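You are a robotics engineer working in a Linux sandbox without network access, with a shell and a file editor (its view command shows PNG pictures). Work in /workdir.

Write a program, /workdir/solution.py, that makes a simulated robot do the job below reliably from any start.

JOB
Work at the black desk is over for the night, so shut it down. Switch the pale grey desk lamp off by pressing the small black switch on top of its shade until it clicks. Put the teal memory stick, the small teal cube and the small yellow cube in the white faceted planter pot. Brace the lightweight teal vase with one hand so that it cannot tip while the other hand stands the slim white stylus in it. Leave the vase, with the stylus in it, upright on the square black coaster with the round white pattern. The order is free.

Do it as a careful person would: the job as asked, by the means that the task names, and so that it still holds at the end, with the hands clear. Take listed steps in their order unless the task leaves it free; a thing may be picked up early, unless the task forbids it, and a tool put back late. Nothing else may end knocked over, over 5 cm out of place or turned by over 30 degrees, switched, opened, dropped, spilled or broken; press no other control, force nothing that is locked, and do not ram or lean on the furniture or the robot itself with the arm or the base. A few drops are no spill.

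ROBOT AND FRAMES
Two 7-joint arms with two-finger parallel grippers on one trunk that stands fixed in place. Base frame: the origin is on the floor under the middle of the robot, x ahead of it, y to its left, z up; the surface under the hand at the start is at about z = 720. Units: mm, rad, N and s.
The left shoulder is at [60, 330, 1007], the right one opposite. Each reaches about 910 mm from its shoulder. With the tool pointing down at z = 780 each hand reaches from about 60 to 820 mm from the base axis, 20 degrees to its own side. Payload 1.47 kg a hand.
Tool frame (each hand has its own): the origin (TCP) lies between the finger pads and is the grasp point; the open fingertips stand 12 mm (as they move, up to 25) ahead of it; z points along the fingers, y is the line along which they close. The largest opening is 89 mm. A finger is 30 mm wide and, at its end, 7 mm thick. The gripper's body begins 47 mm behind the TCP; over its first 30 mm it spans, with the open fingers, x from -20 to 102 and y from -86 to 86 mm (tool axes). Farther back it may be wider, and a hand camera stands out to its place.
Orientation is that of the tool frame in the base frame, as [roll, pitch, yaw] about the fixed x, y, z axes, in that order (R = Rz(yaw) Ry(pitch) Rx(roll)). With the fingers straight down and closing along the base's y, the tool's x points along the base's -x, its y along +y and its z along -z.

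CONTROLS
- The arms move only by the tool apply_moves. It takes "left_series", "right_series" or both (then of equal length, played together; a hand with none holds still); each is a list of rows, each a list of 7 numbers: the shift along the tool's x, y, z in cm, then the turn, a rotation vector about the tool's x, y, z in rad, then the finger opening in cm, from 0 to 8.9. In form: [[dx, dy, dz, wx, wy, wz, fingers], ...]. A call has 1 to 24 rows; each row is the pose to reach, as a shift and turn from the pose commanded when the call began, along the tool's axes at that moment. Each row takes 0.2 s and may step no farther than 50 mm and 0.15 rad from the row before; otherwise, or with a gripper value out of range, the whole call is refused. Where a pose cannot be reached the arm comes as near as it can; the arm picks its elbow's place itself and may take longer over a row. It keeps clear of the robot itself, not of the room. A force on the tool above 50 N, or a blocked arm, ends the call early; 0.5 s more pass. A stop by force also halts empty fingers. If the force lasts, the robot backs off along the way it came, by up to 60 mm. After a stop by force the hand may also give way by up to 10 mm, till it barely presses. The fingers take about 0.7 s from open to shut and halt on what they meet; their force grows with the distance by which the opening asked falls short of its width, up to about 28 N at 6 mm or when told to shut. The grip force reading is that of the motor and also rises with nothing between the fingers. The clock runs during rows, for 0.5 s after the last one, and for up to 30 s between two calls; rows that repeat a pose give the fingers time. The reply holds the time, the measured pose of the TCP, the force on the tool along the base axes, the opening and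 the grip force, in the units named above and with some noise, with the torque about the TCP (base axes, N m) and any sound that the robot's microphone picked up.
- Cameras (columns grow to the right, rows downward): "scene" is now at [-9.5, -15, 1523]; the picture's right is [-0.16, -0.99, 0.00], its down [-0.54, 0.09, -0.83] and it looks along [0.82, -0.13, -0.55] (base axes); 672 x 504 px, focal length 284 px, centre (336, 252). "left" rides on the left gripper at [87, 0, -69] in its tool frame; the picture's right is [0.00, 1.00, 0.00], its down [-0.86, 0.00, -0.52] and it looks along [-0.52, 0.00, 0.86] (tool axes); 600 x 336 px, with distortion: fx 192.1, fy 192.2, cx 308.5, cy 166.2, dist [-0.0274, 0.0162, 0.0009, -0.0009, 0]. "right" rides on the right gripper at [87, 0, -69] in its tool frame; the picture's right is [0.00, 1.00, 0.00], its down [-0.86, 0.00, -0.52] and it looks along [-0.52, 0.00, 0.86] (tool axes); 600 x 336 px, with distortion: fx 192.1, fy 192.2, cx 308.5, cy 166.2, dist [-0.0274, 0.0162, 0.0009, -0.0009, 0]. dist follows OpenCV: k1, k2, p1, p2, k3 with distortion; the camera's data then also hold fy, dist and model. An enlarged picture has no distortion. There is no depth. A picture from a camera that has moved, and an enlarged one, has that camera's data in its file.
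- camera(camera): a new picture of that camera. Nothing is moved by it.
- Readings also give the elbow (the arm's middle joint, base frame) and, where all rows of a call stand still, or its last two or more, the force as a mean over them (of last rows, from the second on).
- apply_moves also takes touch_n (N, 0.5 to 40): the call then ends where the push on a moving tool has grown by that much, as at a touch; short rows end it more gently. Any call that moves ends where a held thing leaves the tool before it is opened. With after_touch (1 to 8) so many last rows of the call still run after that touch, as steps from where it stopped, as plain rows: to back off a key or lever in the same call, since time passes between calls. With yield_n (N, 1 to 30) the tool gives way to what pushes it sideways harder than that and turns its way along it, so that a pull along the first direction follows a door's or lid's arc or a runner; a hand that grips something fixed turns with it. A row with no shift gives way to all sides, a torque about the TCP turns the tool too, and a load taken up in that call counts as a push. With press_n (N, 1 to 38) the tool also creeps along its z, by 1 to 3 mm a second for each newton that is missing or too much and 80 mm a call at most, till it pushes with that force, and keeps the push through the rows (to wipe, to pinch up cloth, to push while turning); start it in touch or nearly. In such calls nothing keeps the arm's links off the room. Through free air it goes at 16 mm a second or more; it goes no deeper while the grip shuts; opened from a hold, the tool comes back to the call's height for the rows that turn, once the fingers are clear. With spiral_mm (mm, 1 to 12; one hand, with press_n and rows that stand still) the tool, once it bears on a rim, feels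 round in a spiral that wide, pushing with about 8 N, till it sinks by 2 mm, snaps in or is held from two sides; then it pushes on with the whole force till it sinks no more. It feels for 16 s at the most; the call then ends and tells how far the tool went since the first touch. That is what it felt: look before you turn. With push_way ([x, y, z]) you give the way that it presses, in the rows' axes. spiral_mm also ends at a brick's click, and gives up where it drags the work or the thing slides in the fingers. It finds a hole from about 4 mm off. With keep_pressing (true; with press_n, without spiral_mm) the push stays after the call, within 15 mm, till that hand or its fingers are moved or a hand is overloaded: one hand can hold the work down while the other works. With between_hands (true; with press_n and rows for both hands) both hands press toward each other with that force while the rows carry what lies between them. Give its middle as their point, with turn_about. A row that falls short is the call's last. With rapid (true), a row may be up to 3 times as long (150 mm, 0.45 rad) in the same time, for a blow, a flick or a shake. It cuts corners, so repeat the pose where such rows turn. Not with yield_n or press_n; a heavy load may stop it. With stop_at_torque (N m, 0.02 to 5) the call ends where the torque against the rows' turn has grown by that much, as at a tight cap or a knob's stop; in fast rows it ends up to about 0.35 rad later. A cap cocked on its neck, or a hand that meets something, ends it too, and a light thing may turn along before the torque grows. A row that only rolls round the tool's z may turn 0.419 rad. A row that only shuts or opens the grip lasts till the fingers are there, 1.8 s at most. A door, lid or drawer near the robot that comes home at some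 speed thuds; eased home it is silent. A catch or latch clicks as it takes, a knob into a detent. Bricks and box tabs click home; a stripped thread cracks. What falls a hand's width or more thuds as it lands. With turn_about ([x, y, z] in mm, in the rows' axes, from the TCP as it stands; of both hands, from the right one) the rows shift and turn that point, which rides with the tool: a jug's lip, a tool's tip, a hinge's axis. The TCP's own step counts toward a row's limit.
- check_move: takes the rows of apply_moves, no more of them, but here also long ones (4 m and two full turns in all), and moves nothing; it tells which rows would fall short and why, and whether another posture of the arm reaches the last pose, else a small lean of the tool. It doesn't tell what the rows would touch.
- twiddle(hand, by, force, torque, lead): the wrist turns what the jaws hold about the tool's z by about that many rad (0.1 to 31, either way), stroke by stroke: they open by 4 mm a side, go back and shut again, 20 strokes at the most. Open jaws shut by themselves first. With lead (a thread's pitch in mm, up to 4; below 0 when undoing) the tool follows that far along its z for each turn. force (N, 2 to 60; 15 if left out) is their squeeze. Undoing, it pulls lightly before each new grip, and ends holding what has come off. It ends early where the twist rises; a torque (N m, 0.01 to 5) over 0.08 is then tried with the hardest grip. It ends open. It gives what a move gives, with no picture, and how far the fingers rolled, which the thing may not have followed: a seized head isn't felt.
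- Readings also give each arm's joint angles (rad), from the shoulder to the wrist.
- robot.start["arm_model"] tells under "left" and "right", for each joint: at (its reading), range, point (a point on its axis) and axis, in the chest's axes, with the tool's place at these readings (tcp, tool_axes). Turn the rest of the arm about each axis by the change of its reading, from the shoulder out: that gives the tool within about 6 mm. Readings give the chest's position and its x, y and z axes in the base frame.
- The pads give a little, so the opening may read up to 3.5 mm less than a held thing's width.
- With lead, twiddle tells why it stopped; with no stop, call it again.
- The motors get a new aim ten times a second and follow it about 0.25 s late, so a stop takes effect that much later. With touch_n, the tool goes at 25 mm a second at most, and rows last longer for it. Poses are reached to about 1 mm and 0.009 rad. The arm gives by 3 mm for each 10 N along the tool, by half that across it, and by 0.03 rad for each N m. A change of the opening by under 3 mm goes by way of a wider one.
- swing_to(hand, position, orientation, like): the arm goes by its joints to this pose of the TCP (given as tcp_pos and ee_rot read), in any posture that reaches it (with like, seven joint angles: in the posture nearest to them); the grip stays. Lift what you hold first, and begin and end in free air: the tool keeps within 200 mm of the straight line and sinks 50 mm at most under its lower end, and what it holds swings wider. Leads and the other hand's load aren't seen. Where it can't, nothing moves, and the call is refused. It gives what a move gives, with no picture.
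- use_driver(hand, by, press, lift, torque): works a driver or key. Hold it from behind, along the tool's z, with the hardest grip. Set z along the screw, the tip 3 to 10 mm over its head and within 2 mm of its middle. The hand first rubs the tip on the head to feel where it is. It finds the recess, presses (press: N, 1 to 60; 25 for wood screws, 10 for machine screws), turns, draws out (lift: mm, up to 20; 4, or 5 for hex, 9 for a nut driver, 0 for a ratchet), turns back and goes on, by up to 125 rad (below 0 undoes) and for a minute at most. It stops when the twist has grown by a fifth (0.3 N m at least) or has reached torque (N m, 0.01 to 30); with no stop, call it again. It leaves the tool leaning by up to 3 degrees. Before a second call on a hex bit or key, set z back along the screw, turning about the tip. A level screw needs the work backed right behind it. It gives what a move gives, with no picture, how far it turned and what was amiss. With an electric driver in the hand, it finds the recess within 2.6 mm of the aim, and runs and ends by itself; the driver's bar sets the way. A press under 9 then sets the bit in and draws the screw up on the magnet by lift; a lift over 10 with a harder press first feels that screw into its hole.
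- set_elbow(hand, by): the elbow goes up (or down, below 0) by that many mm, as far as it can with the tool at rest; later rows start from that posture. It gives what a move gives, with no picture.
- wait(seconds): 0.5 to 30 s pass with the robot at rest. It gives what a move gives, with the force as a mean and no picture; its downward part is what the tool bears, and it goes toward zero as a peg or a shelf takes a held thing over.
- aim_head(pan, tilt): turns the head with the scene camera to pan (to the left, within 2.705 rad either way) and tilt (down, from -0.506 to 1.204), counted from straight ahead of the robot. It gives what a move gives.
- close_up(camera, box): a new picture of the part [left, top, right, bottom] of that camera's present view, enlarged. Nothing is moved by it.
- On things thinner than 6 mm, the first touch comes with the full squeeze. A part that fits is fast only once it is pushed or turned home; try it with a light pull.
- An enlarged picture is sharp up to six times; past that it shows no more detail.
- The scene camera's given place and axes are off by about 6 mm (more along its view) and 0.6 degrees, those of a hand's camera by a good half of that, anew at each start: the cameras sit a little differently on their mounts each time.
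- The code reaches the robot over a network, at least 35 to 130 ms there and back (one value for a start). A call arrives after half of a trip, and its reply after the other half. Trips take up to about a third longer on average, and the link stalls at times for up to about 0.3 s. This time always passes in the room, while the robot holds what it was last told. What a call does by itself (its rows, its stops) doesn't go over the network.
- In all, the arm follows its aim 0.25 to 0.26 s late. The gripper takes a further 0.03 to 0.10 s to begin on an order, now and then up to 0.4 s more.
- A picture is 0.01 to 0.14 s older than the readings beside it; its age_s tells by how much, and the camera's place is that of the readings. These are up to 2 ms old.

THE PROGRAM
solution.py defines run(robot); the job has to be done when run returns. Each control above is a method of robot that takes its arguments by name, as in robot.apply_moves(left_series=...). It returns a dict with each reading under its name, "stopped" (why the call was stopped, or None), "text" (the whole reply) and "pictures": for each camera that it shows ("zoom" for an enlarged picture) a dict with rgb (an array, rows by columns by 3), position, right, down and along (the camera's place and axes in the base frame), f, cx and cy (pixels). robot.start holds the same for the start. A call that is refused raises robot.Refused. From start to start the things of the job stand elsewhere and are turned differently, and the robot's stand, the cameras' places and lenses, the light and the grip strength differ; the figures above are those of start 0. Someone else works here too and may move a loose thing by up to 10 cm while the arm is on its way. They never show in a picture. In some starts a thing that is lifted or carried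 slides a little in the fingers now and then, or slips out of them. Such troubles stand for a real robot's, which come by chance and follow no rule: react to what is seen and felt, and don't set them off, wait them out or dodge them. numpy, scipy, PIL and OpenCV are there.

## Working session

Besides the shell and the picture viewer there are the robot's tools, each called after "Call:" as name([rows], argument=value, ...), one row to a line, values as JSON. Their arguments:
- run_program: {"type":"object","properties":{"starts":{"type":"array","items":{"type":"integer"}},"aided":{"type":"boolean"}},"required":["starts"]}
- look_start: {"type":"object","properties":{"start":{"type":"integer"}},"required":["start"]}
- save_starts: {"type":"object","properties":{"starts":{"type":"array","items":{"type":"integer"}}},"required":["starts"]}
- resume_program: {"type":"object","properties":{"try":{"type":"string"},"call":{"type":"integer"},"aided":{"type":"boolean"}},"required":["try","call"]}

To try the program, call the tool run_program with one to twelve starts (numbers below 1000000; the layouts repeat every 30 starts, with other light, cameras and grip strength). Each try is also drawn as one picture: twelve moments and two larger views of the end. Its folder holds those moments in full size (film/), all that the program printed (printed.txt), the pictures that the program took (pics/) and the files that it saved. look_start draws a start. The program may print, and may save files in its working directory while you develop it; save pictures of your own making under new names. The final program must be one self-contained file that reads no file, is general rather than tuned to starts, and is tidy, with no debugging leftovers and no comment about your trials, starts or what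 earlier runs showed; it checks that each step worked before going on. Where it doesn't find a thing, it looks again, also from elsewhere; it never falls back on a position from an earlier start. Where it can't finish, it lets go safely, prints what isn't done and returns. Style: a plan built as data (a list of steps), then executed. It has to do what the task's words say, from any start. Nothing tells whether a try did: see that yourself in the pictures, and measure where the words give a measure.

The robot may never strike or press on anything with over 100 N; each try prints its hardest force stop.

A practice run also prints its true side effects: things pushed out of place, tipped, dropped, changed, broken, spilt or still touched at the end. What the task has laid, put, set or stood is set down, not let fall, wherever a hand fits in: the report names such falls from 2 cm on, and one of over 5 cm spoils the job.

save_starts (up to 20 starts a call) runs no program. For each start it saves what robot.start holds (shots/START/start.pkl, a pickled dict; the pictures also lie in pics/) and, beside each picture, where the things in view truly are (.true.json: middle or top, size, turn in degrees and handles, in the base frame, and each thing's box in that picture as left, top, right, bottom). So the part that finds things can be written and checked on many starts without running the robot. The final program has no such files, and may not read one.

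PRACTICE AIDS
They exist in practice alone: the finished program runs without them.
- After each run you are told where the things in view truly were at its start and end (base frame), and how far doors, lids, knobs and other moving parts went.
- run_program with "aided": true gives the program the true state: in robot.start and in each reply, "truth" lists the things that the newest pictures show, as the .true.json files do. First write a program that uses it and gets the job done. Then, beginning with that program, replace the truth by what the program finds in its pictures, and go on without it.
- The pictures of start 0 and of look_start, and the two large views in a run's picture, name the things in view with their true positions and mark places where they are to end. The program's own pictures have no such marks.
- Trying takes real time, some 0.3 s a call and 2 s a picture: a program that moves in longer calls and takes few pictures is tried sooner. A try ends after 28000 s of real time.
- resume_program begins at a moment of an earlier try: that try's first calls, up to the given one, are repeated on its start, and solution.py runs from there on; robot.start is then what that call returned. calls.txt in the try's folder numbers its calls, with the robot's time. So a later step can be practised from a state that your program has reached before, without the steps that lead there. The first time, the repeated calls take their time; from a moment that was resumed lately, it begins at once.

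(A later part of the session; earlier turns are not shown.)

```bash
cd /workdir && cat src/50_body.py src/70_plan.py; cat src/20_arm.py
```

```text
# ---------------------------------------------------------------- moving

TRAVEL_OPENING = 40.0
OTHER = {"left": "right", "right": "left"}


class Body:
    """The robot with its newest readings, and motions that keep clear of what is known of the room."""

    def __init__(self, robot):
        self.robot, self.readings = robot, dict(robot.start)
        self.arms = {hand: Arm(hand, robot.start) for hand in ("left", "right")}
        self.openings = {hand: WIDE_OPEN for hand in self.arms}
        self.loads = {hand: None for hand in self.arms}
        self.desk_frame, self.lead, self.lead_give = np.eye(4), LEAD, LEAD_GIVE
        self.things, self.at_rest = {}, False
        # The small things that left the hand at their vessel, and those of them that were then seen in it.
        self.offered, self.stowed = set(), set()

    def call(self, name, **arguments):
        try:
            reply = getattr(self.robot, name)(**arguments)
        except self.robot.Refused as refusal:
            raise Setback(f"{name} was refused: {refusal}") from refusal
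        self.readings.update(reply)
        return reply

    def tool(self, hand):
        rotation = Rotation.from_euler("xyz", self.readings[hand + "_ee_rot"]).as_matrix()
        return pose(rotation, self.readings[hand + "_tcp_pos"])

    def joints(self, hand):
        return np.array(self.readings[hand + "_joint angles"])

    def width(self, hand):
        return self.readings[hand + "_opening"]

    def in_room(self, solids):
        return [solid.moved(self.desk_frame) for solid in solids]

    def obstacles(self, without=()):
        solids = TRUNK + self.in_room(solid for name, solid in FURNITURE.items() if name not in without)
        solids += [solid for name, thing in self.things.items() if name not in without for solid in thing.solids()]
        if "stylus" in self.offered and "vase" in self.things and "vase" not in without:
            solids.append(STYLUS_IN_VASE.moved(self.things["vase"].frame))
        return solids

    def space(self, hand, opening=None, without=(), other_at=None):
        """The hand's surroundings, less the named things; the other arm stands as now, or at all of other_at."""
        other = OTHER[hand]
        postures = [self.joints(other)] if other_at is None else other_at
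        balls = [self.arms[other].balls(posture[None], self.width(other), None if k else self.loads[other])
                 for k, posture in enumerate(postures)]
        other_balls = np.vstack([middles[0] for middles, _ in balls]), np.concatenate([radii for _, radii in balls])
        hanging = self.lead[self.lead[:, 2] > DESK_Z + 14]
        knots = hanging[np.linspace(0, len(hanging) - 1, 5).astype(int)]
        return Space(self.arms[hand], opening or max(self.width(hand), self.openings[hand]), self.loads[hand],
                     DESK_TOP.moved(self.desk_frame), self.obstacles(without), other_balls,
                     [rod(a, b, 2 * LEAD_RADIUS) for a, b in zip(knots, knots[1:])], self.lead_give)

    def fits(self, hand, space, way):
        """Whether the arm, from the posture that it has now, can follow the way."""
        return space.rate(self.joints(hand)[None], np.array([[self.tool(hand), *way[1:]]]), leap=1.3)[0][0] > LEAST_GAP - 6

    def is_at(self, hand, goal):
        distance, angle = span(self.tool(hand), goal)
        return distance < 8 and angle < 0.06

    def reach(self, hand, ways, costs=0.0, work=None):
        """Chooses one of the tool ways, goes to its first pose, and gives its index.

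        The ways are judged in the space `work`, the route there among all that is known."""
        opening = min(self.openings[hand], TRAVEL_OPENING)
        if opening and abs(self.width(hand) - opening) > 4:
            self.grip(hand, opening)
        ways, costs, work = np.array(ways), np.zeros(len(ways)) + costs, work or self.space(hand)
        options = work.rank(self.joints(hand), ways, costs)
        if not options:
            raise NoRoom(f"the {hand} arm has no room for it")
        for _ in range(4):
            now = self.joints(hand)
            route = Router(self.space(hand).excuse(now), work, ways, costs, options).search(now)
            if route is NO_ROUTE:
                break
            if all(self.follow(hand, leg) for leg in route.legs[:-1]):
                self.follow(hand, route.legs[-1])
                if self.is_at(hand, ways[route.index, 0]) and self.fits(hand, work, ways[route.index]):
                    return route.index
        raise NoRoom(f"the {hand} arm finds no free way")

    def follow(self, hand, leg):
        """Goes one leg of a route, and tells whether the arm has come to stand as foreseen."""
        if leg.poses is None:
            self.call("swing_to", hand=hand, position=list(self.readings[hand + "_tcp_pos"]),
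                      orientation=list(self.readings[hand + "_ee_rot"]), like=leg.posture.tolist())
        elif stop := self.glide(hand, *leg.poses)["stopped"]:
            raise Setback(f"the {hand} hand was stopped on its way: {stop}")
        return np.abs(self.joints(hand) - leg.posture).max() < 0.25 and (leg.poses is None or self.is_at(hand, leg.poses[-1]))

    def play(self, hand, poses, **options):
        """One row for each pose, in as few calls as may be; ends at a stop, or where a call falls short."""
        self.at_rest = False
        for k in range(0, len(poses), 24):
            part = np.array(poses[k:k + 24])
            rows = [[*(step[:3, 3] / 10).tolist(), *Rotation.from_matrix(step[:3, :3]).as_rotvec().tolist(),
                     self.openings[hand] / 10] for step in np.linalg.inv(self.tool(hand)) @ part]
            reply = self.call("apply_moves", **{hand + "_series": rows}, **options)
            distance, angle = span(self.tool(hand), part[-1])
            if reply["stopped"] or distance > 8 or angle > 0.02:
                break
        return reply

    def glide(self, hand, *goals, pace=40.0, **options):
        """Moves evenly through the goals, at most `pace` mm a row, and gives the reply."""
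        keys = [self.tool(hand), *goals]
        lengths = [max(distance / pace, angle / 0.13, 1e-6) for distance, angle in map(span, keys, keys[1:])]
        marks = np.concatenate([[0], np.cumsum(lengths)])
        rows = np.interp(np.linspace(0, marks[-1], math.ceil(marks[-1]) + 1)[1:], marks, np.arange(len(keys)))
        legs = np.minimum(rows.astype(int), len(goals) - 1)
        return self.play(hand, [blend(keys[k], keys[k + 1], [r - k])[0] for k, r in zip(legs, rows)], **options)

    def move(self, hand, *goals, pace=40.0):
        """A glide that has to arrive."""
        reply = self.glide(hand, *goals, pace=pace)
        if reply["stopped"] or not self.is_at(hand, goals[-1]):
            raise Setback(f"the {hand} hand did not arrive: {reply['stopped']}")

    def grip(self, hand, opening):
        self.openings[hand] = float(np.clip(opening, 0, WIDE_OPEN))
        self.play(hand, [self.tool(hand)])
        return self.width(hand)


# ---------------------------------------------------------------- the plan

# Each step: its words, the skill and what it is given, and how to tell that the step is done.
Step = namedtuple("Step", "words skill arguments done")
LOOK_OVER = Step("take the hands clear and look the desk over", "take_stock", (), lambda worker: worker.at_rest)
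PLAN = [
    Step("switch the lamp off", "switch_lamp_off", (), lambda worker: worker.lamp_off),
    Step("find the things on the desk", "get_bearings", (), lambda worker: worker.head_aligned),
    Step("put the teal cube in the planter", "stow", ("teal cube",), lambda worker: "teal cube" in worker.stowed),
    LOOK_OVER,
    Step("put the yellow cube in the planter", "stow", ("yellow cube",), lambda worker: "yellow cube" in worker.stowed),
    LOOK_OVER,
    Step("put the memory stick in the planter", "stow", ("memory stick",), lambda worker: "memory stick" in worker.stowed),
    LOOK_OVER,
    Step("stand the stylus in the braced vase", "stand_stylus", (), lambda worker: "stylus" in worker.stowed),
    LOOK_OVER,
    Step("leave the vase on the coaster", "put_vase_on_coaster", (), Worker.vase_on_coaster),
    LOOK_OVER,
]
ROUNDS, GOES_AT_A_STEP = 3, 3


def attempt(action, *arguments):
    """Runs the action, and gives the setback that it met, if any."""
    try:
        action(*arguments)
    except Setback as setback:
        print(f"Setback: {setback}.")
        return setback
    return None


def carry_out(worker, step):
    """Has a few goes at a step. Where room is short, the hand may push the hanging lead a little farther aside."""
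    worker.lead_give = LEAD_GIVE
    for _ in range(GOES_AT_A_STEP):
        if step.done(worker):
            return
        setback = attempt(getattr(worker, step.skill), *step.arguments)
        if isinstance(setback, NoRoom):
            worker.lead_give += LEAD_GIVE
        for _ in range(GOES_AT_A_STEP):
            setback = setback and attempt(worker.recover)


def run(robot):
    worker = Worker(robot)
    if not attempt(worker.get_ready):
        for _ in range(ROUNDS):
            for step in PLAN:
                carry_out(worker, step)
    left_over = [step.words for step in dict.fromkeys(PLAN) if not step.done(worker)]
    print("Not done: " + "; ".join(left_over) + "." if left_over else "The desk is shut down.")


# ---------------------------------------------------------------- the robot's body

# Balls round each link of the upright right arm, from its shoulder; the left arm is the mirror image.
LINK_BALLS = [
    beads(56, (0, 0, -230), (0, 0, -110)),
    beads(58, (0, 0, -60), (0, 0, 0), (0, 40, 0)),
    beads(56, (0, 80, 0), (0, 75, 115), (0, 0, 130), (0, 0, 190)),
    beads(54, (20, 0, 240), (52, 15, 293), (52, -35, 293)),
    beads(53, (52, -78, 293), (-25, -72, 352), (-25, 0, 352), (-25, 0, 470)),
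    beads(46, (-25, 0, 520), (-25, -55, 575), (-25, -55, 635)),
    beads(49, (-62, 3, 670), (-25, 13, 638), (-98, 0, 636), (-98, 0, 700)),
]
# In the tool frame: the gripper's body, the camera with its stalk, the box opposite that, and the plug at the wrist.
HAND_BALLS = np.vstack([
    beads(43, (0, 0, -135), (0, 0, -112)),
    beads(31, (0, -22, -85), (0, 22, -85)),
    beads(21, (0, -32, -63), (0, 32, -63)),
    beads(14, (42, 0, -122), (72, 0, -98)),
    beads(24, (92, -7, -78), (92, 7, -78)),
    [(-42, y, z, 17) for y in (-8, 8) for z in (-107, -90)],
    [(0, y, -163, 12) for y in (-44, 44)],
])
TRUNK = [block((-135, 175), (-450, 450), (600, 745)), rod((-75, 0, 740), (-75, 0, 1450), 50),
         rod((-50, 0, 1430), (-50, 0, 1620), 100)]
WIDE_OPEN, LEAST_GAP = 89.0, 2.0
Option = namedtuple("Option", "cost index postures")
cost_of = operator.attrgetter("cost")


def tip_reach(opening):
    """How far the fingertips stand ahead of the TCP; they swing forward as they close."""
    return -29.5 + math.sqrt(54.8 ** 2 - max(opening / 2 - 8.5, 0) ** 2)


def finger_balls(opening):
    """Balls round both fingers and their links, in the tool frame."""
    half, tip = opening / 2, tip_reach(opening)
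    one = [(x, half + 3.5, tip - back, 4) for x in (-11, 0, 11) for back in (4, 18)]
    one += [(0, half + 6, tip - 17, 8), (0, half + 3, tip - 34, 12), (0, half + 10, tip - 52, 13),
            (0, half + 26, tip - 64, 12), (0, half + 37, tip - 74, 12)]
    return np.vstack([one, np.array(one) * (1, -1, 1, 1)])


class Arm:
    """Kinematics of one arm, on whole batches of postures."""

    def __init__(self, hand, start):
        model = start["arm_model"][hand]
        chest = pose(np.array(start["chest axes"], float).T, start["chest position"])
        self.points = carry(chest, model["point"])
        self.axes = unit(np.array(model["axis"]) @ chest[:3, :3].T)
        self.cross = np.array([np.cross(np.eye(3), axis) for axis in self.axes])
        self.home = np.array(model["at"])
        self.low, self.high = np.array(model["range"]).T
        self.tool = chest @ pose(Rotation.from_matrix(np.array(model["tool_axes"]).T).as_matrix(), model["tcp"])
        self.shoulder = self.points[0]
        mirror = np.array([1, 1 if hand == "right" else -1, 1])
        upright = self.frames(np.zeros((1, 7)))[0]
        self.link_points = [carry(np.linalg.inv(frame), balls[:, :3] * mirror + self.shoulder)
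                            for frame, balls in zip(upright, LINK_BALLS)]
        self.link_radii = np.concatenate([balls[:, 3] for balls in LINK_BALLS])
        self.link_of = np.concatenate([np.full(len(balls), k) for k, balls in enumerate(LINK_BALLS)])

    def frames(self, q):
        """How the base and each link have moved from the home posture: (n, 8, 4, 4)."""
        angle = (q - self.home)[:, :, None, None]
        turn = np.eye(3) + np.sin(angle) * self.cross + (1 - np.cos(angle)) * (self.cross @ self.cross)
        joint = np.tile(np.eye(4), (len(q), 8, 1, 1))
        joint[:, 1:, :3, :3] = turn
        joint[:, 1:, :3, 3] = self.points - (turn @ self.points[:, :, None])[..., 0]
        for k in range(2, 8):
            joint[:, k] = joint[:, k - 1] @ joint[:, k]
        return joint

    def tool_poses(self, q):
        return self.frames(q)[:, 7] @ self.tool

    def jacobian(self, frames):
        """The tool's shift (in units of 300 mm) and turn for each joint: (n, 7, 6)."""
        tcp = (frames[:, 7] @ self.tool)[:, None, :3, 3]
        axes = (frames[:, :7, :3, :3] @ self.axes[:, :, None])[..., 0]
        points = (frames[:, :7, :3, :3] @ self.points[:, :, None])[..., 0] + frames[:, :7, :3, 3]
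        return np.concatenate([np.cross(axes, tcp - points) / 300, axes], axis=2)

    def solve(self, q, goals, rounds):
        """Least joint motion from q towards the goal poses, as the arm itself goes. Gives q and 'reached'."""
        for _ in range(rounds):
            frames = self.frames(q)
            tool = frames[:, 7] @ self.tool
            shift = (goals[..., :3, 3] - tool[:, :3, 3]) / 300
            turn = Rotation.from_matrix(goals[..., :3, :3] @ tool[:, :3, :3].transpose(0, 2, 1)).as_rotvec()
            error = np.hstack([shift, turn])
            jacobian = self.jacobian(frames)
            damped = jacobian.transpose(0, 2, 1) @ jacobian + 1e-3 * np.eye(6)
            step = (jacobian @ np.linalg.solve(damped, error[..., None]))[..., 0]
            step /= np.maximum(np.abs(step).max(1, keepdims=True) / 0.5, 1)
            q = np.clip(q + step, self.low + 0.02, self.high - 0.02)
        return q, np.abs(error).max(1) < 0.004

    def swivels(self, q, side):
        """The postures, 0.1 rad apart, through which the elbow swings to one side with the tool at rest."""
        goal, way, direction = self.tool_poses(q[None]), [q], None
        for _ in range(16):
            null = np.linalg.svd(self.jacobian(self.frames(way[-1][None]))[0].T)[2][-1]
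            direction = null * (side * np.sign(null[0] + 1e-9) if direction is None else np.sign(null @ direction))
            after, reached = self.solve(way[-1][None] + 0.1 * direction / np.abs(direction).max(), goal, 3)
            if not reached[0]:
                break
            way.append(after[0])
        return np.array(way)

    def balls(self, q, opening, load=None):
        """Middles (n, m, 3) and radii of the balls round links, hand, fingers and load, in this order."""
        frames = self.frames(q)
        on_tool = np.vstack([HAND_BALLS, finger_balls(opening)] + ([] if load is None else [load]))
        groups = self.link_points + [carry(self.tool, on_tool[:, :3])]
        middles = [points @ frames[:, k, :3, :3].transpose(0, 2, 1) + frames[:, k, None, :3, 3]
                   for k, points in enumerate(groups)]
        return np.concatenate(middles, axis=1).astype(np.float32), np.concatenate([self.link_radii, on_tool[:, 3]])


def ball_gaps(a, a_radii, b, b_radii):
    """Smallest gap between two sets of balls, for each posture of the batch."""
    square = (a * a).sum(-1)[..., :, None] + (b * b).sum(-1)[..., None, :] - 2 * a @ np.swapaxes(b, -1, -2)
    gaps = np.sqrt(np.maximum(square, 0)) - (a_radii[:, None] + b_radii).astype(np.float32)
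    return gaps.min(axis=(-1, -2))


def softened(gap, give):
    """The gap to something that gives way by so much: better kept, but a bar only beyond that."""
    return LEAST_GAP + 12 + np.maximum(gap, gap * 12 / give)


def tightness(gap, strain=0.0):
    return 8 * (1 - np.minimum(gap, 30) / 30) ** 2 + 4 * strain


def effort(a, b):
    """The cost of going from one posture to another."""
    return np.abs(a - b) @ (0.3, 0.5, 0.3, 0.3, 0.2, 0.2, 0.12)


class Space:
    """What one arm, with its fingers and load as given, has to keep clear of."""

    def __init__(self, arm, opening, load, desk, solids, other_balls, soft, give):
        self.arm, self.opening, self.load = arm, opening, load
        self.desk, self.solids, self.other_balls, self.soft, self.give = desk, solids, other_balls, soft, give

    def clearance(self, q):
        return self.gaps(q, False)[0]

    def gaps(self, q, on_desk):
        """For each posture the smallest gap, and that to the soft things alone.

        With on_desk, fingers and load may come right down to the desk."""
        middles, radii = self.arm.balls(q, self.opening, self.load)
        link = np.concatenate([self.arm.link_of, np.full(len(radii) - len(self.arm.link_of), 7)])
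        fingers = len(self.arm.link_of) + len(HAND_BALLS)
        gaps = self.desk.distance(middles) - radii
        if on_desk:
            gaps[:, fingers:] = np.where(gaps[:, fingers:] > -4, 99, gaps[:, fingers:])
        moving = link > 1
        points, gaps = middles[:, moving], gaps[:, moving]
        soft = (gap_to(self.soft, points) - radii[moving]).min(1)
        least = np.minimum(np.minimum(gaps, gap_to(self.solids, points) - radii[moving]).min(1), softened(soft, self.give))
        for near, far in ((link <= 2, link >= 5), ((link == 3) | (link == 4), link == 7)):
            least = np.minimum(least, ball_gaps(middles[:, near], radii[near], middles[:, far], radii[far]))
        return np.minimum(least, ball_gaps(points, radii[moving], *self.other_balls)), soft

    def excuse(self, q):
        """Trims the margin of whatever the arm already stands too near to at this posture."""
        middles, radii = self.arm.balls(q[None], self.opening, self.load)
        moving = np.count_nonzero(self.arm.link_of <= 1)
        gaps = [(solid.distance(middles[0]) - radii)[moving:].min() for solid in self.solids]
        self.solids = [solid.grown(min(gap - 3, 0)) for solid, gap in zip(self.solids, gaps)]
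        return self

    def trace(self, q, ways, on_desk=True, leap=0.7):
        """Follows tool ways (n, steps, 4, 4) from postures q. Gives the gaps at each step, the strain and the postures.

        A way fails where a joint would have to turn by more than `leap` in one step, or where the hand goes so far
        across the desk in touch with something soft that it may drag that along."""
        (gap, soft), strain, dragged = self.gaps(q, on_desk), self.strain(q), np.zeros(len(q))
        gaps, postures = (np.repeat(first[:, None], ways.shape[1], axis=1) for first in (gap, q))
        across = np.abs(np.diff((ways[..., :3, 3] - 80 * ways[..., :3, 2]) @ self.desk.rotation[:, 1], axis=1))
        for k in range(1, ways.shape[1]):
            live = np.flatnonzero(gaps[:, k - 1] > -10)
            if not len(live):
                break
            before = postures[live, k - 1]
            after, reached = self.arm.solve(before, ways[live, k], 4)
            gap, near = self.gaps(after, on_desk)
            in_touch = np.clip((8 - np.minimum(soft[live], near)) / (np.abs(soft[live] - near) + 0.01), 0, 1)
            dragged[live] = (dragged[live] + across[live, k - 1] * in_touch) * (in_touch > 0)
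            smooth = reached & (np.abs(after - before).max(1) < leap) & (dragged[live] < 2.5 * self.give)
            gaps[live, k:], postures[live, k:], soft[live] = np.where(smooth, gap, -99)[:, None], after[:, None], near
            strain[live] = np.maximum(strain[live], self.strain(after) + dragged[live] / 50)
        return gaps, strain, postures

    def rate(self, q, ways, **options):
        """Like trace, but with the least gap of each way."""
        gaps, strain, postures = self.trace(q, ways, **options)
        return gaps.min(1), strain, postures

    def spill_risk(self, tools):
        """How likely the load is to end off the desk if it slips out at these poses of the tool."""
        middles = (tools @ np.append(self.load[:, :3].mean(0), 1))[..., :3]
        inside = (self.desk.half - np.abs((middles - self.desk.middle) @ self.desk.rotation))[..., :2].min(-1)
        return np.clip(1 - inside / (40 + 0.6 * (middles[..., 2] - DESK_Z)), 0, 1.5)

    def strain(self, q):
        """Grows near the joints' limits and as the elbow comes straight."""
        room = np.minimum(q - self.arm.low, self.arm.high - q)
        return (np.maximum(1 - room / 0.35, 0) ** 2).sum(1) + np.maximum(1 - q[:, 3] / 0.7, 0) ** 2

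    def rank(self, now, ways, costs=0.0):
        """Rates tool ways (n, steps, 4, 4), each from several postures; gives the options that work, best first."""
        ways, tries = np.array(ways), int(np.clip(800 // len(ways), 6, 60))
        index = np.repeat(np.arange(len(ways)), tries)
        seeds = RANDOM.uniform(self.arm.low, self.arm.high, (len(index), 7)) * (0.7, 0.5, 0.5, 1, 0.8, 0.8, 1)
        seeds[::tries] = now
        for k in (1, 2):
            seeds[k::tries, :6] = now[:6]
        first, reached = self.arm.solve(seeds, ways[index, 0], 25)
        index, first = index[reached], first[reached]
        if not len(index):
            return []
        gap, strain, postures = self.rate(first, ways[index])
        cost = (np.zeros(len(ways)) + costs)[index] + tightness(gap, strain)
        return [Option(cost[k], index[k], postures[k]) for k in np.argsort(cost) if gap[k] >= LEAST_GAP]
```

```bash
cd /workdir && cat src/55_watcher.py
```

```text
# ---------------------------------------------------------------- looking

Hold = namedtuple("Hold", "name frame least")
STRAY = 130.0


def silhouette(name, foot, with_stylus=False):
    """Clouds of points whose hulls cover a tall thing in any picture."""
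    clouds = [(VASE if name == "vase" else hoops([(0, 30), (33, 44), (PLANTER_HEIGHT, 39)])) * 1.05 + foot]
    return clouds + [hoops([(VASE_HEIGHT, 13), (170, 26)]) + foot] * with_stylus


class Watcher(Body):
    """What the robot learns from its cameras."""

    def __init__(self, robot):
        super().__init__(robot)
        self.held = {hand: None for hand in self.arms}
        self.head = View(robot.start["pictures"]["scene"])
        self.camera_errors = {camera: np.zeros(3) for camera in ("scene", "left", "right")}
        self.lamp_off, self.head_aligned, self.last_coaster = False, False, None
        # Where each thing was expected when a hand's camera last failed to see it.
        self.missed = {}

    def look(self, hand):
        picture = self.call("camera", camera=hand)["pictures"][hand]
        return View(picture, self.tool(hand)[:3, :3] @ self.camera_errors[hand])

    def look_closely(self, points):
        """An enlarged picture of these points from the head's camera."""
        picture = self.call("close_up", camera="scene", box=self.head.box(points))["pictures"]["zoom"]
        return View(picture, self.camera_errors["scene"])

    def turn_head(self, pan, tilt):
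        self.call("aim_head", pan=float(pan), tilt=float(tilt))
        self.head = View(self.call("camera", camera="scene")["pictures"]["scene"])

    def calibrate(self, hand):
        """Learns how far the hand's camera is off from where its picture shows the fingers' screws."""
        if self.width(hand) < WIDE_OPEN - 1:
            self.grip(hand, WIDE_OPEN)
        view, tool = self.look(hand), self.tool(hand)
        guesses = np.mgrid[-9:10:1.5, -9:10:1.5, -12:13:2].reshape(3, -1).T @ view.axes @ tool[:3, :3]
        score, shift = settle(view, FINGER_SCREWS, lambda shifts: tool @ frames_of(0 * shifts, shifts), guesses, (1, 1, 1), 1)
        if score > 0.85:
            self.camera_errors[hand] -= shift

    # ---- the desk and the lamp

    def place_desk(self, view, middle, radius):
        """Sets the desk's frame by the orange mouse pad; tells whether the picture shows that."""
        score, pad = find_thing(view, "mouse pad", middle, radius, lambda points: points[:, 0] > -200)
        if score < LOOKS["mouse pad"].least:
            return False
        turn = about(UP, wrapped(pad.yaw - PAD_YAW, math.pi))
        self.move_desk(pose(turn, pad.foot - turn @ PAD_PLACE))
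        return True

    def move_desk(self, frame):
        self.desk_frame, self.lead = frame, carry(frame, LEAD)

    def get_ready(self):
        self.calibrate("left")
        self.calibrate("right")
        self.find_desk()

    def find_desk(self):
        """Finds the desk, looking round if need be, and leaves the head aimed at the work."""
        pans = [0.0, -0.7, 0.7]
        while not self.place_desk(self.head, (450, 0), 650):
            if not pans:
                raise Setback("the desk is not to be seen")
            self.turn_head(pans.pop(0), 0.75)
        sight = carry(self.desk_frame, WORK_AREA).mean(0) - self.head.position
        self.turn_head(math.atan2(sight[1], sight[0]), math.atan2(-sight[2], math.hypot(*sight[:2])))
        pad = carry(self.desk_frame, PAD_PLACE)
        self.place_desk(self.look_closely(pad + hoops([(0, 200)])), pad, 50)

    def align_desk(self, switch):
        """Corrects the desk's frame by where the hand's camera has found the switch."""
        self.move_desk(shifted(self.desk_frame, at_height(switch - carry(self.desk_frame, SWITCH_PLACE), 0)))

    def sight_switch(self, view):
        """The sight line to the lamp's switch in a list, which is empty if the picture does not show it."""
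        guess = carry(self.desk_frame, SWITCH_PLACE)
        plane = np.linalg.svd([guess - view.position])[2][1:]
        frames = lambda shifts: np.array([pose(self.desk_frame[:3, :3], place) for place in guess + shifts @ plane])
        guesses = np.mgrid[-30:31:2, -30:31:2].reshape(2, -1).T
        score, shift = settle(view, SWITCH_MARKS, frames, guesses, (1, 1), 2)
        return [(view.position, unit(guess + shift @ plane - view.position))] * bool(score > 0.7)

    def lamp_glow(self):
        """How bright the wall behind the lamp is, against the wall higher up."""
        view = self.look("right")
        lit, unlit = (np.nanmean(view.read(view.rgb.mean(2), view.pixels(carry(self.desk_frame, wall))))
                      for wall in (LAMPLIT_WALL, UNLIT_WALL))
        return lit / unlit

    # ---- the things on the desk

    def in_sight(self, view, points):
        """Which of the points lie over the desk, with no furniture between them and the camera."""
        lines = points[:, None] + np.linspace(0, 0.9, 40)[:, None] * (view.position - points)[:, None]
        on_desk = carry(np.linalg.inv(self.desk_frame), points)[:, :2].min(1) > -10
        return on_desk & (gap_to(self.in_room(FURNITURE.values()), lines).min(1) > -15)

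    def less_tall_things(self, view, but=None):
        """The view without what the vase and the planter cover, and so without what is in them."""
        return view.without(*(cloud for name in TALL if name != but and name in self.things for cloud in
                              silhouette(name, self.things[name].foot, name == "vase" and "stylus" in self.offered)))

    def less_all_things(self, view):
        solids = [solid for name, thing in self.things.items() if name not in TALL for solid in thing.solids()]
        return self.less_tall_things(view).without(*(
            solid.middle + corners(*[(-1, 1)] * 3) * solid.half @ solid.rotation.T for solid in solids))

    def seek(self, view, name, middle, radius, avoid=()):
        """Looks for one thing in a picture, not at the places to avoid; gives the match and the thing, or None."""
        def allowed(points):
            return self.in_sight(view, points) & [all(apart(point, other) > 18 for other in avoid) for point in points]

        view = view if name == "vase" else self.less_tall_things(view, but=name)
        score, thing = find_thing(view, name, middle, radius, allowed)
        return score, thing if score >= LOOKS[name].least + 0.12 * (name in self.stowed) else None

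    def seek_covered_coaster(self, view, last):
        """Looks for the coaster's border round the vase's foot; at its last place, a little of that is enough."""
        view, foot = self.less_tall_things(view), self.things["vase"].foot
        score, thing = fit_thing(view, "covered coaster", (*last.foot[:2], last.yaw))
        stayed = apart(thing.foot, last.foot) < 10 and apart(foot, last.foot) < 100
        score, thing = best_fit([((score + 0.3) * stayed, last),
                                 find_thing(view, "covered coaster", foot, 90, lambda points: self.in_sight(view, points))])
        if score >= LOOKS["covered coaster"].least:
            self.things["coaster"] = Thing("coaster", thing.foot, thing.yaw)

    def take_in(self, view, names, middle, radius):
        """Notes where on the desk the picture shows the named things."""
        scores = {}
        for name in (name for name in (*BULKY, "stylus", "yellow cube", "teal cube", "memory stick") if name in names):
            scores[name], thing = self.seek(view, name, middle, radius)
            if thing:
                self.things[name] = thing
            else:
                del scores[name]
        teal = sorted({"teal cube", "memory stick"} & set(scores), key=scores.get)
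        if len(teal) == 2 and apart(*(self.things[name].foot for name in teal)) < 18:
            _, self.things[teal[0]] = self.seek(view, teal[0], middle, radius, [self.things[teal[1]].foot])
            if not self.things[teal[0]]:
                del self.things[teal[0]], scores[teal[0]]
        self.stowed -= set(scores)
        self.offered -= set(scores)

    def overview(self):
        area = carry(self.desk_frame, WORK_AREA)
        return self.look_closely(np.vstack([area, area + UP * VASE_HEIGHT]))

    def survey(self, view):
        """Finds everything on the desk afresh in an overview."""
        self.last_coaster, self.things = self.things.get("coaster", self.last_coaster), {}
        self.take_in(view, KINDS, carry(self.desk_frame, WORK_AREA).mean(0), 310)
        if "vase" in self.things and "coaster" not in self.things and self.last_coaster:
            self.seek_covered_coaster(view, self.last_coaster)
        if "vase" in self.things and "stylus" in self.offered - self.stowed and self.seen_in_vase(view):
            self.stowed.add("stylus")
        self.lead = trace_lead(self.less_all_things(view), carry(self.desk_frame, LEAD), self.desk_frame[:3, 1], 70)

    def align_head(self, overview):
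        """Learns how far the head's camera is off, from the things that the right hand's camera sees as well."""
        view = self.look("right")
        fits = [(thing, *self.seek(view, name, thing.foot, 35)) for name, thing in self.things.items()]
        pairs = [(thing.foot - overview.position, seen.foot - thing.foot) for thing, score, seen in fits if seen and score > 0.7]

        def misses(error):
            return np.concatenate([0.1 * error] + [(error - ray * error[2] / ray[2] - shift)[:2] for ray, shift in pairs])

        error = optimize.least_squares(misses, np.zeros(3), loss="soft_l1", f_scale=1.5).x
        self.camera_errors["scene"] += error
        overview.position += error
        self.survey(overview)
        self.head_aligned = True

    def scan(self, hand, names):
        self.take_in(self.look(hand), names, self.tool(hand)[:3, 3], 260)

    def glance(self, hand, name):
        """Looks for a thing from near by, and notes what else is plainly no longer where it was. Gives it or None."""
        view = self.look(hand)
        held = [hold.name for hold in self.held.values() if hold]
        for other in (other for other in TALL if other in self.things and other not in (name, *held)):
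            score, thing = self.seek(view, other, self.things[other].foot, STRAY)
            if score > 0.7 and apart(thing.foot, self.things[other].foot) > 12:
                self.things[other] = thing
        _, thing = self.seek(view, name, self.things[name].foot, STRAY)
        if not thing and name not in BULKY:
            score, thing = confirm_thing(self.less_tall_things(view), self.things[name])
            thing = thing if score > 0.55 * LOOKS[name].least else None
        self.things[name] = thing or self.things[name]
        if name not in BULKY:
            near = (self.lead[:, 2] < DESK_Z + 12) & (gap_to(self.things[name].solids(), self.lead) < 60)
            self.lead = trace_lead(self.less_all_things(view), self.lead, self.desk_frame[:3, 1], 18, near)
        return thing

    def spot(self, hand, name):
        """Finds a thing again from near by. Where the head has found it anew after a miss, the head is trusted."""
        expected, missed = self.things[name].foot, self.missed.pop(name, None)
        if not self.glance(hand, name) and (missed is None or apart(missed, expected) > 10):
            self.missed[name] = expected
            raise Setback(f"the {name} is not to be seen where it was")
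        return self.things[name]

    def seen_in_planter(self, name):
        """Whether the right hand's camera sees the thing's tint in the planter's mouth."""
        view, foot = self.look("right"), self.things["planter"].foot
        inside = foot + hoops(itertools.product((30, 55), range(2, 28, 2)), 24)
        tint = view.read(view.tint(LOOKS[name].guises[0][0].tint), view.pixels(inside))
        rim = view.read(view.tint(LOOKS[name].guises[0][0].tint), view.pixels(foot + hoops([(PLANTER_HEIGHT, 32)])))
        return np.mean(tint > np.nanmedian(rim) + 0.8) > 0.12

    # ---- the stylus at the vase

    def sight_mouth(self, view):
        """Where the middle of the vase's mouth is."""
        guesses = [(*self.things["vase"].foot[:2] + shift, 0, 1) for shift in np.mgrid[-12:13:4, -12:13:4].reshape(2, -1).T]
        score, (x, y, _, _) = settle(view, [VASE_MOUTH], standing_frames, guesses, (1, 1, 0, 0.02), 3)
        return at_height((x, y) if score > 0.4 else self.things["vase"].foot, DESK_Z + VASE_HEIGHT)

    def sight_stylus(self, tip, down):
        """The vase's mouth, and the held stylus's tip and direction in the right tool's frame, by the left camera."""
        view, tool = self.look("left"), self.tool("right")
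        grip = tip - down * ((tip - tip_reach(2 * STYLUS_RADIUS) * UP) @ down)

        def frames(settings):
            """From rows of the stylus's tilt in the fingers, its length below them, and a shift across them."""
            turns = Rotation.from_rotvec(settings[:, :1] * (0, 1, 0))
            upright = Rotation.from_matrix(rod(down, 0 * down, 1).rotation)
            return tool @ frames_of((turns * upright).as_rotvec(), grip + turns.apply(down) * settings[:, 1:2]
                                    + turns.apply(np.cross(down, (0, 1, 0))) * settings[:, 2:])

        guesses = list(itertools.product(np.arange(-0.4, 0.41, 0.02), math.dist(tip, grip) + np.arange(-15, 21, 5), [0]))
        score, settings = best_fit(settle(view, marks, frames, guesses, (0.007, 1, 1), 3) for marks in STYLUS_ENDS)
        if score > 0.62:
            end = np.linalg.inv(tool) @ frames(settings[None])[0]
            tip, down = end[:3, 3], -end[:3, 2]
        return self.sight_mouth(view), tip, down

    def seen_in_vase(self, view):
        """Whether the picture shows the end of the stylus standing out of the vase's mouth."""
        foot = self.things["vase"].foot

        def frames(settings):
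            """From rows of where the stylus passes the mouth and how it leans."""
            leans = unit(np.column_stack([np.clip(settings[:, 2:], -0.35, 0.35), np.ones(len(settings))]))
            mouths = foot + np.column_stack([np.clip(settings[:, :2], -14, 14), np.full(len(settings), VASE_HEIGHT)])
            return frames_of(np.cross(UP, leans), mouths + 45 * leans) @ np.diag([1, -1, -1, 1])

        guesses = list(itertools.product(*[range(-12, 13, 4)] * 2, *[(-0.25, -0.12, 0, 0.12, 0.25)] * 2))
        return settle(view, STYLUS_ENDS[1], frames, guesses, (1, 1, 0.03, 0.03), 3)[0] > 0.6
```

```bash
cd /workdir && sed -n 270,281p src/60_skills.py; cat dev/sub.py; cat build.sh off.sh
```

```text
        if not ways:
            raise NoRoom(f"the lead is in the way at the {thing.name}")
        return ways, costs

    def pinch_space(self, pinch, without=()):
        flat = [name for name in self.things if name not in ("planter", "vase")]
        return self.space("right", pinch.width + 14, without=[*flat, *without])

    def sink_fingers(self, tool, pinch):
        """Feels down to the pose of a pinch and eases off at a touch; gives how much too high the touch came."""
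        if not self.feel_to("right", tool if pinch.above else shifted(tool, -2 * UP)):
            return 0.0
def sub(p,*pairs):
    p='/workdir/'+p; s=open(p).read()
    for a,b in zip(pairs[::2],pairs[1::2]):
        assert s.count(a)==1,(p,a,s.count(a)); s=s.replace(a,b)
    open(p,'w').write(s)
def between(p,a,b,new):
    p='/workdir/'+p; s=open(p).read(); assert s.count(a)==1,(a,s.count(a)); i=s.index(a); j=s.index(b,i+1) if b else len(s)
    open(p,'w').write(s[:i]+new+s[j:])
#!/bin/bash
# usage: build.sh [dev files appended]
cd /workdir; cat src/*.py "$@" > solution.py; python3 -c "import ast;ast.parse(open('solution.py').read())" && wc -l solution.py
#!/bin/bash
# offline plan check on two cores: off.sh starts...
cd /workdir; export OMP_NUM_THREADS=1 OPENBLAS_NUM_THREADS=1; A=(); B=(); k=0
for s in "$@"; do if (( k++ % 2 )); then A+=($s); else B+=($s); fi; done
python3 -W ignore dev/offline.py "${A[@]}" > /tmp/a.txt 2>&1 & python3 -W ignore dev/offline.py "${B[@]}" > /tmp/b.txt 2>&1; wait
cat /tmp/a.txt /tmp/b.txt | sort -n | cut -c1-330
```

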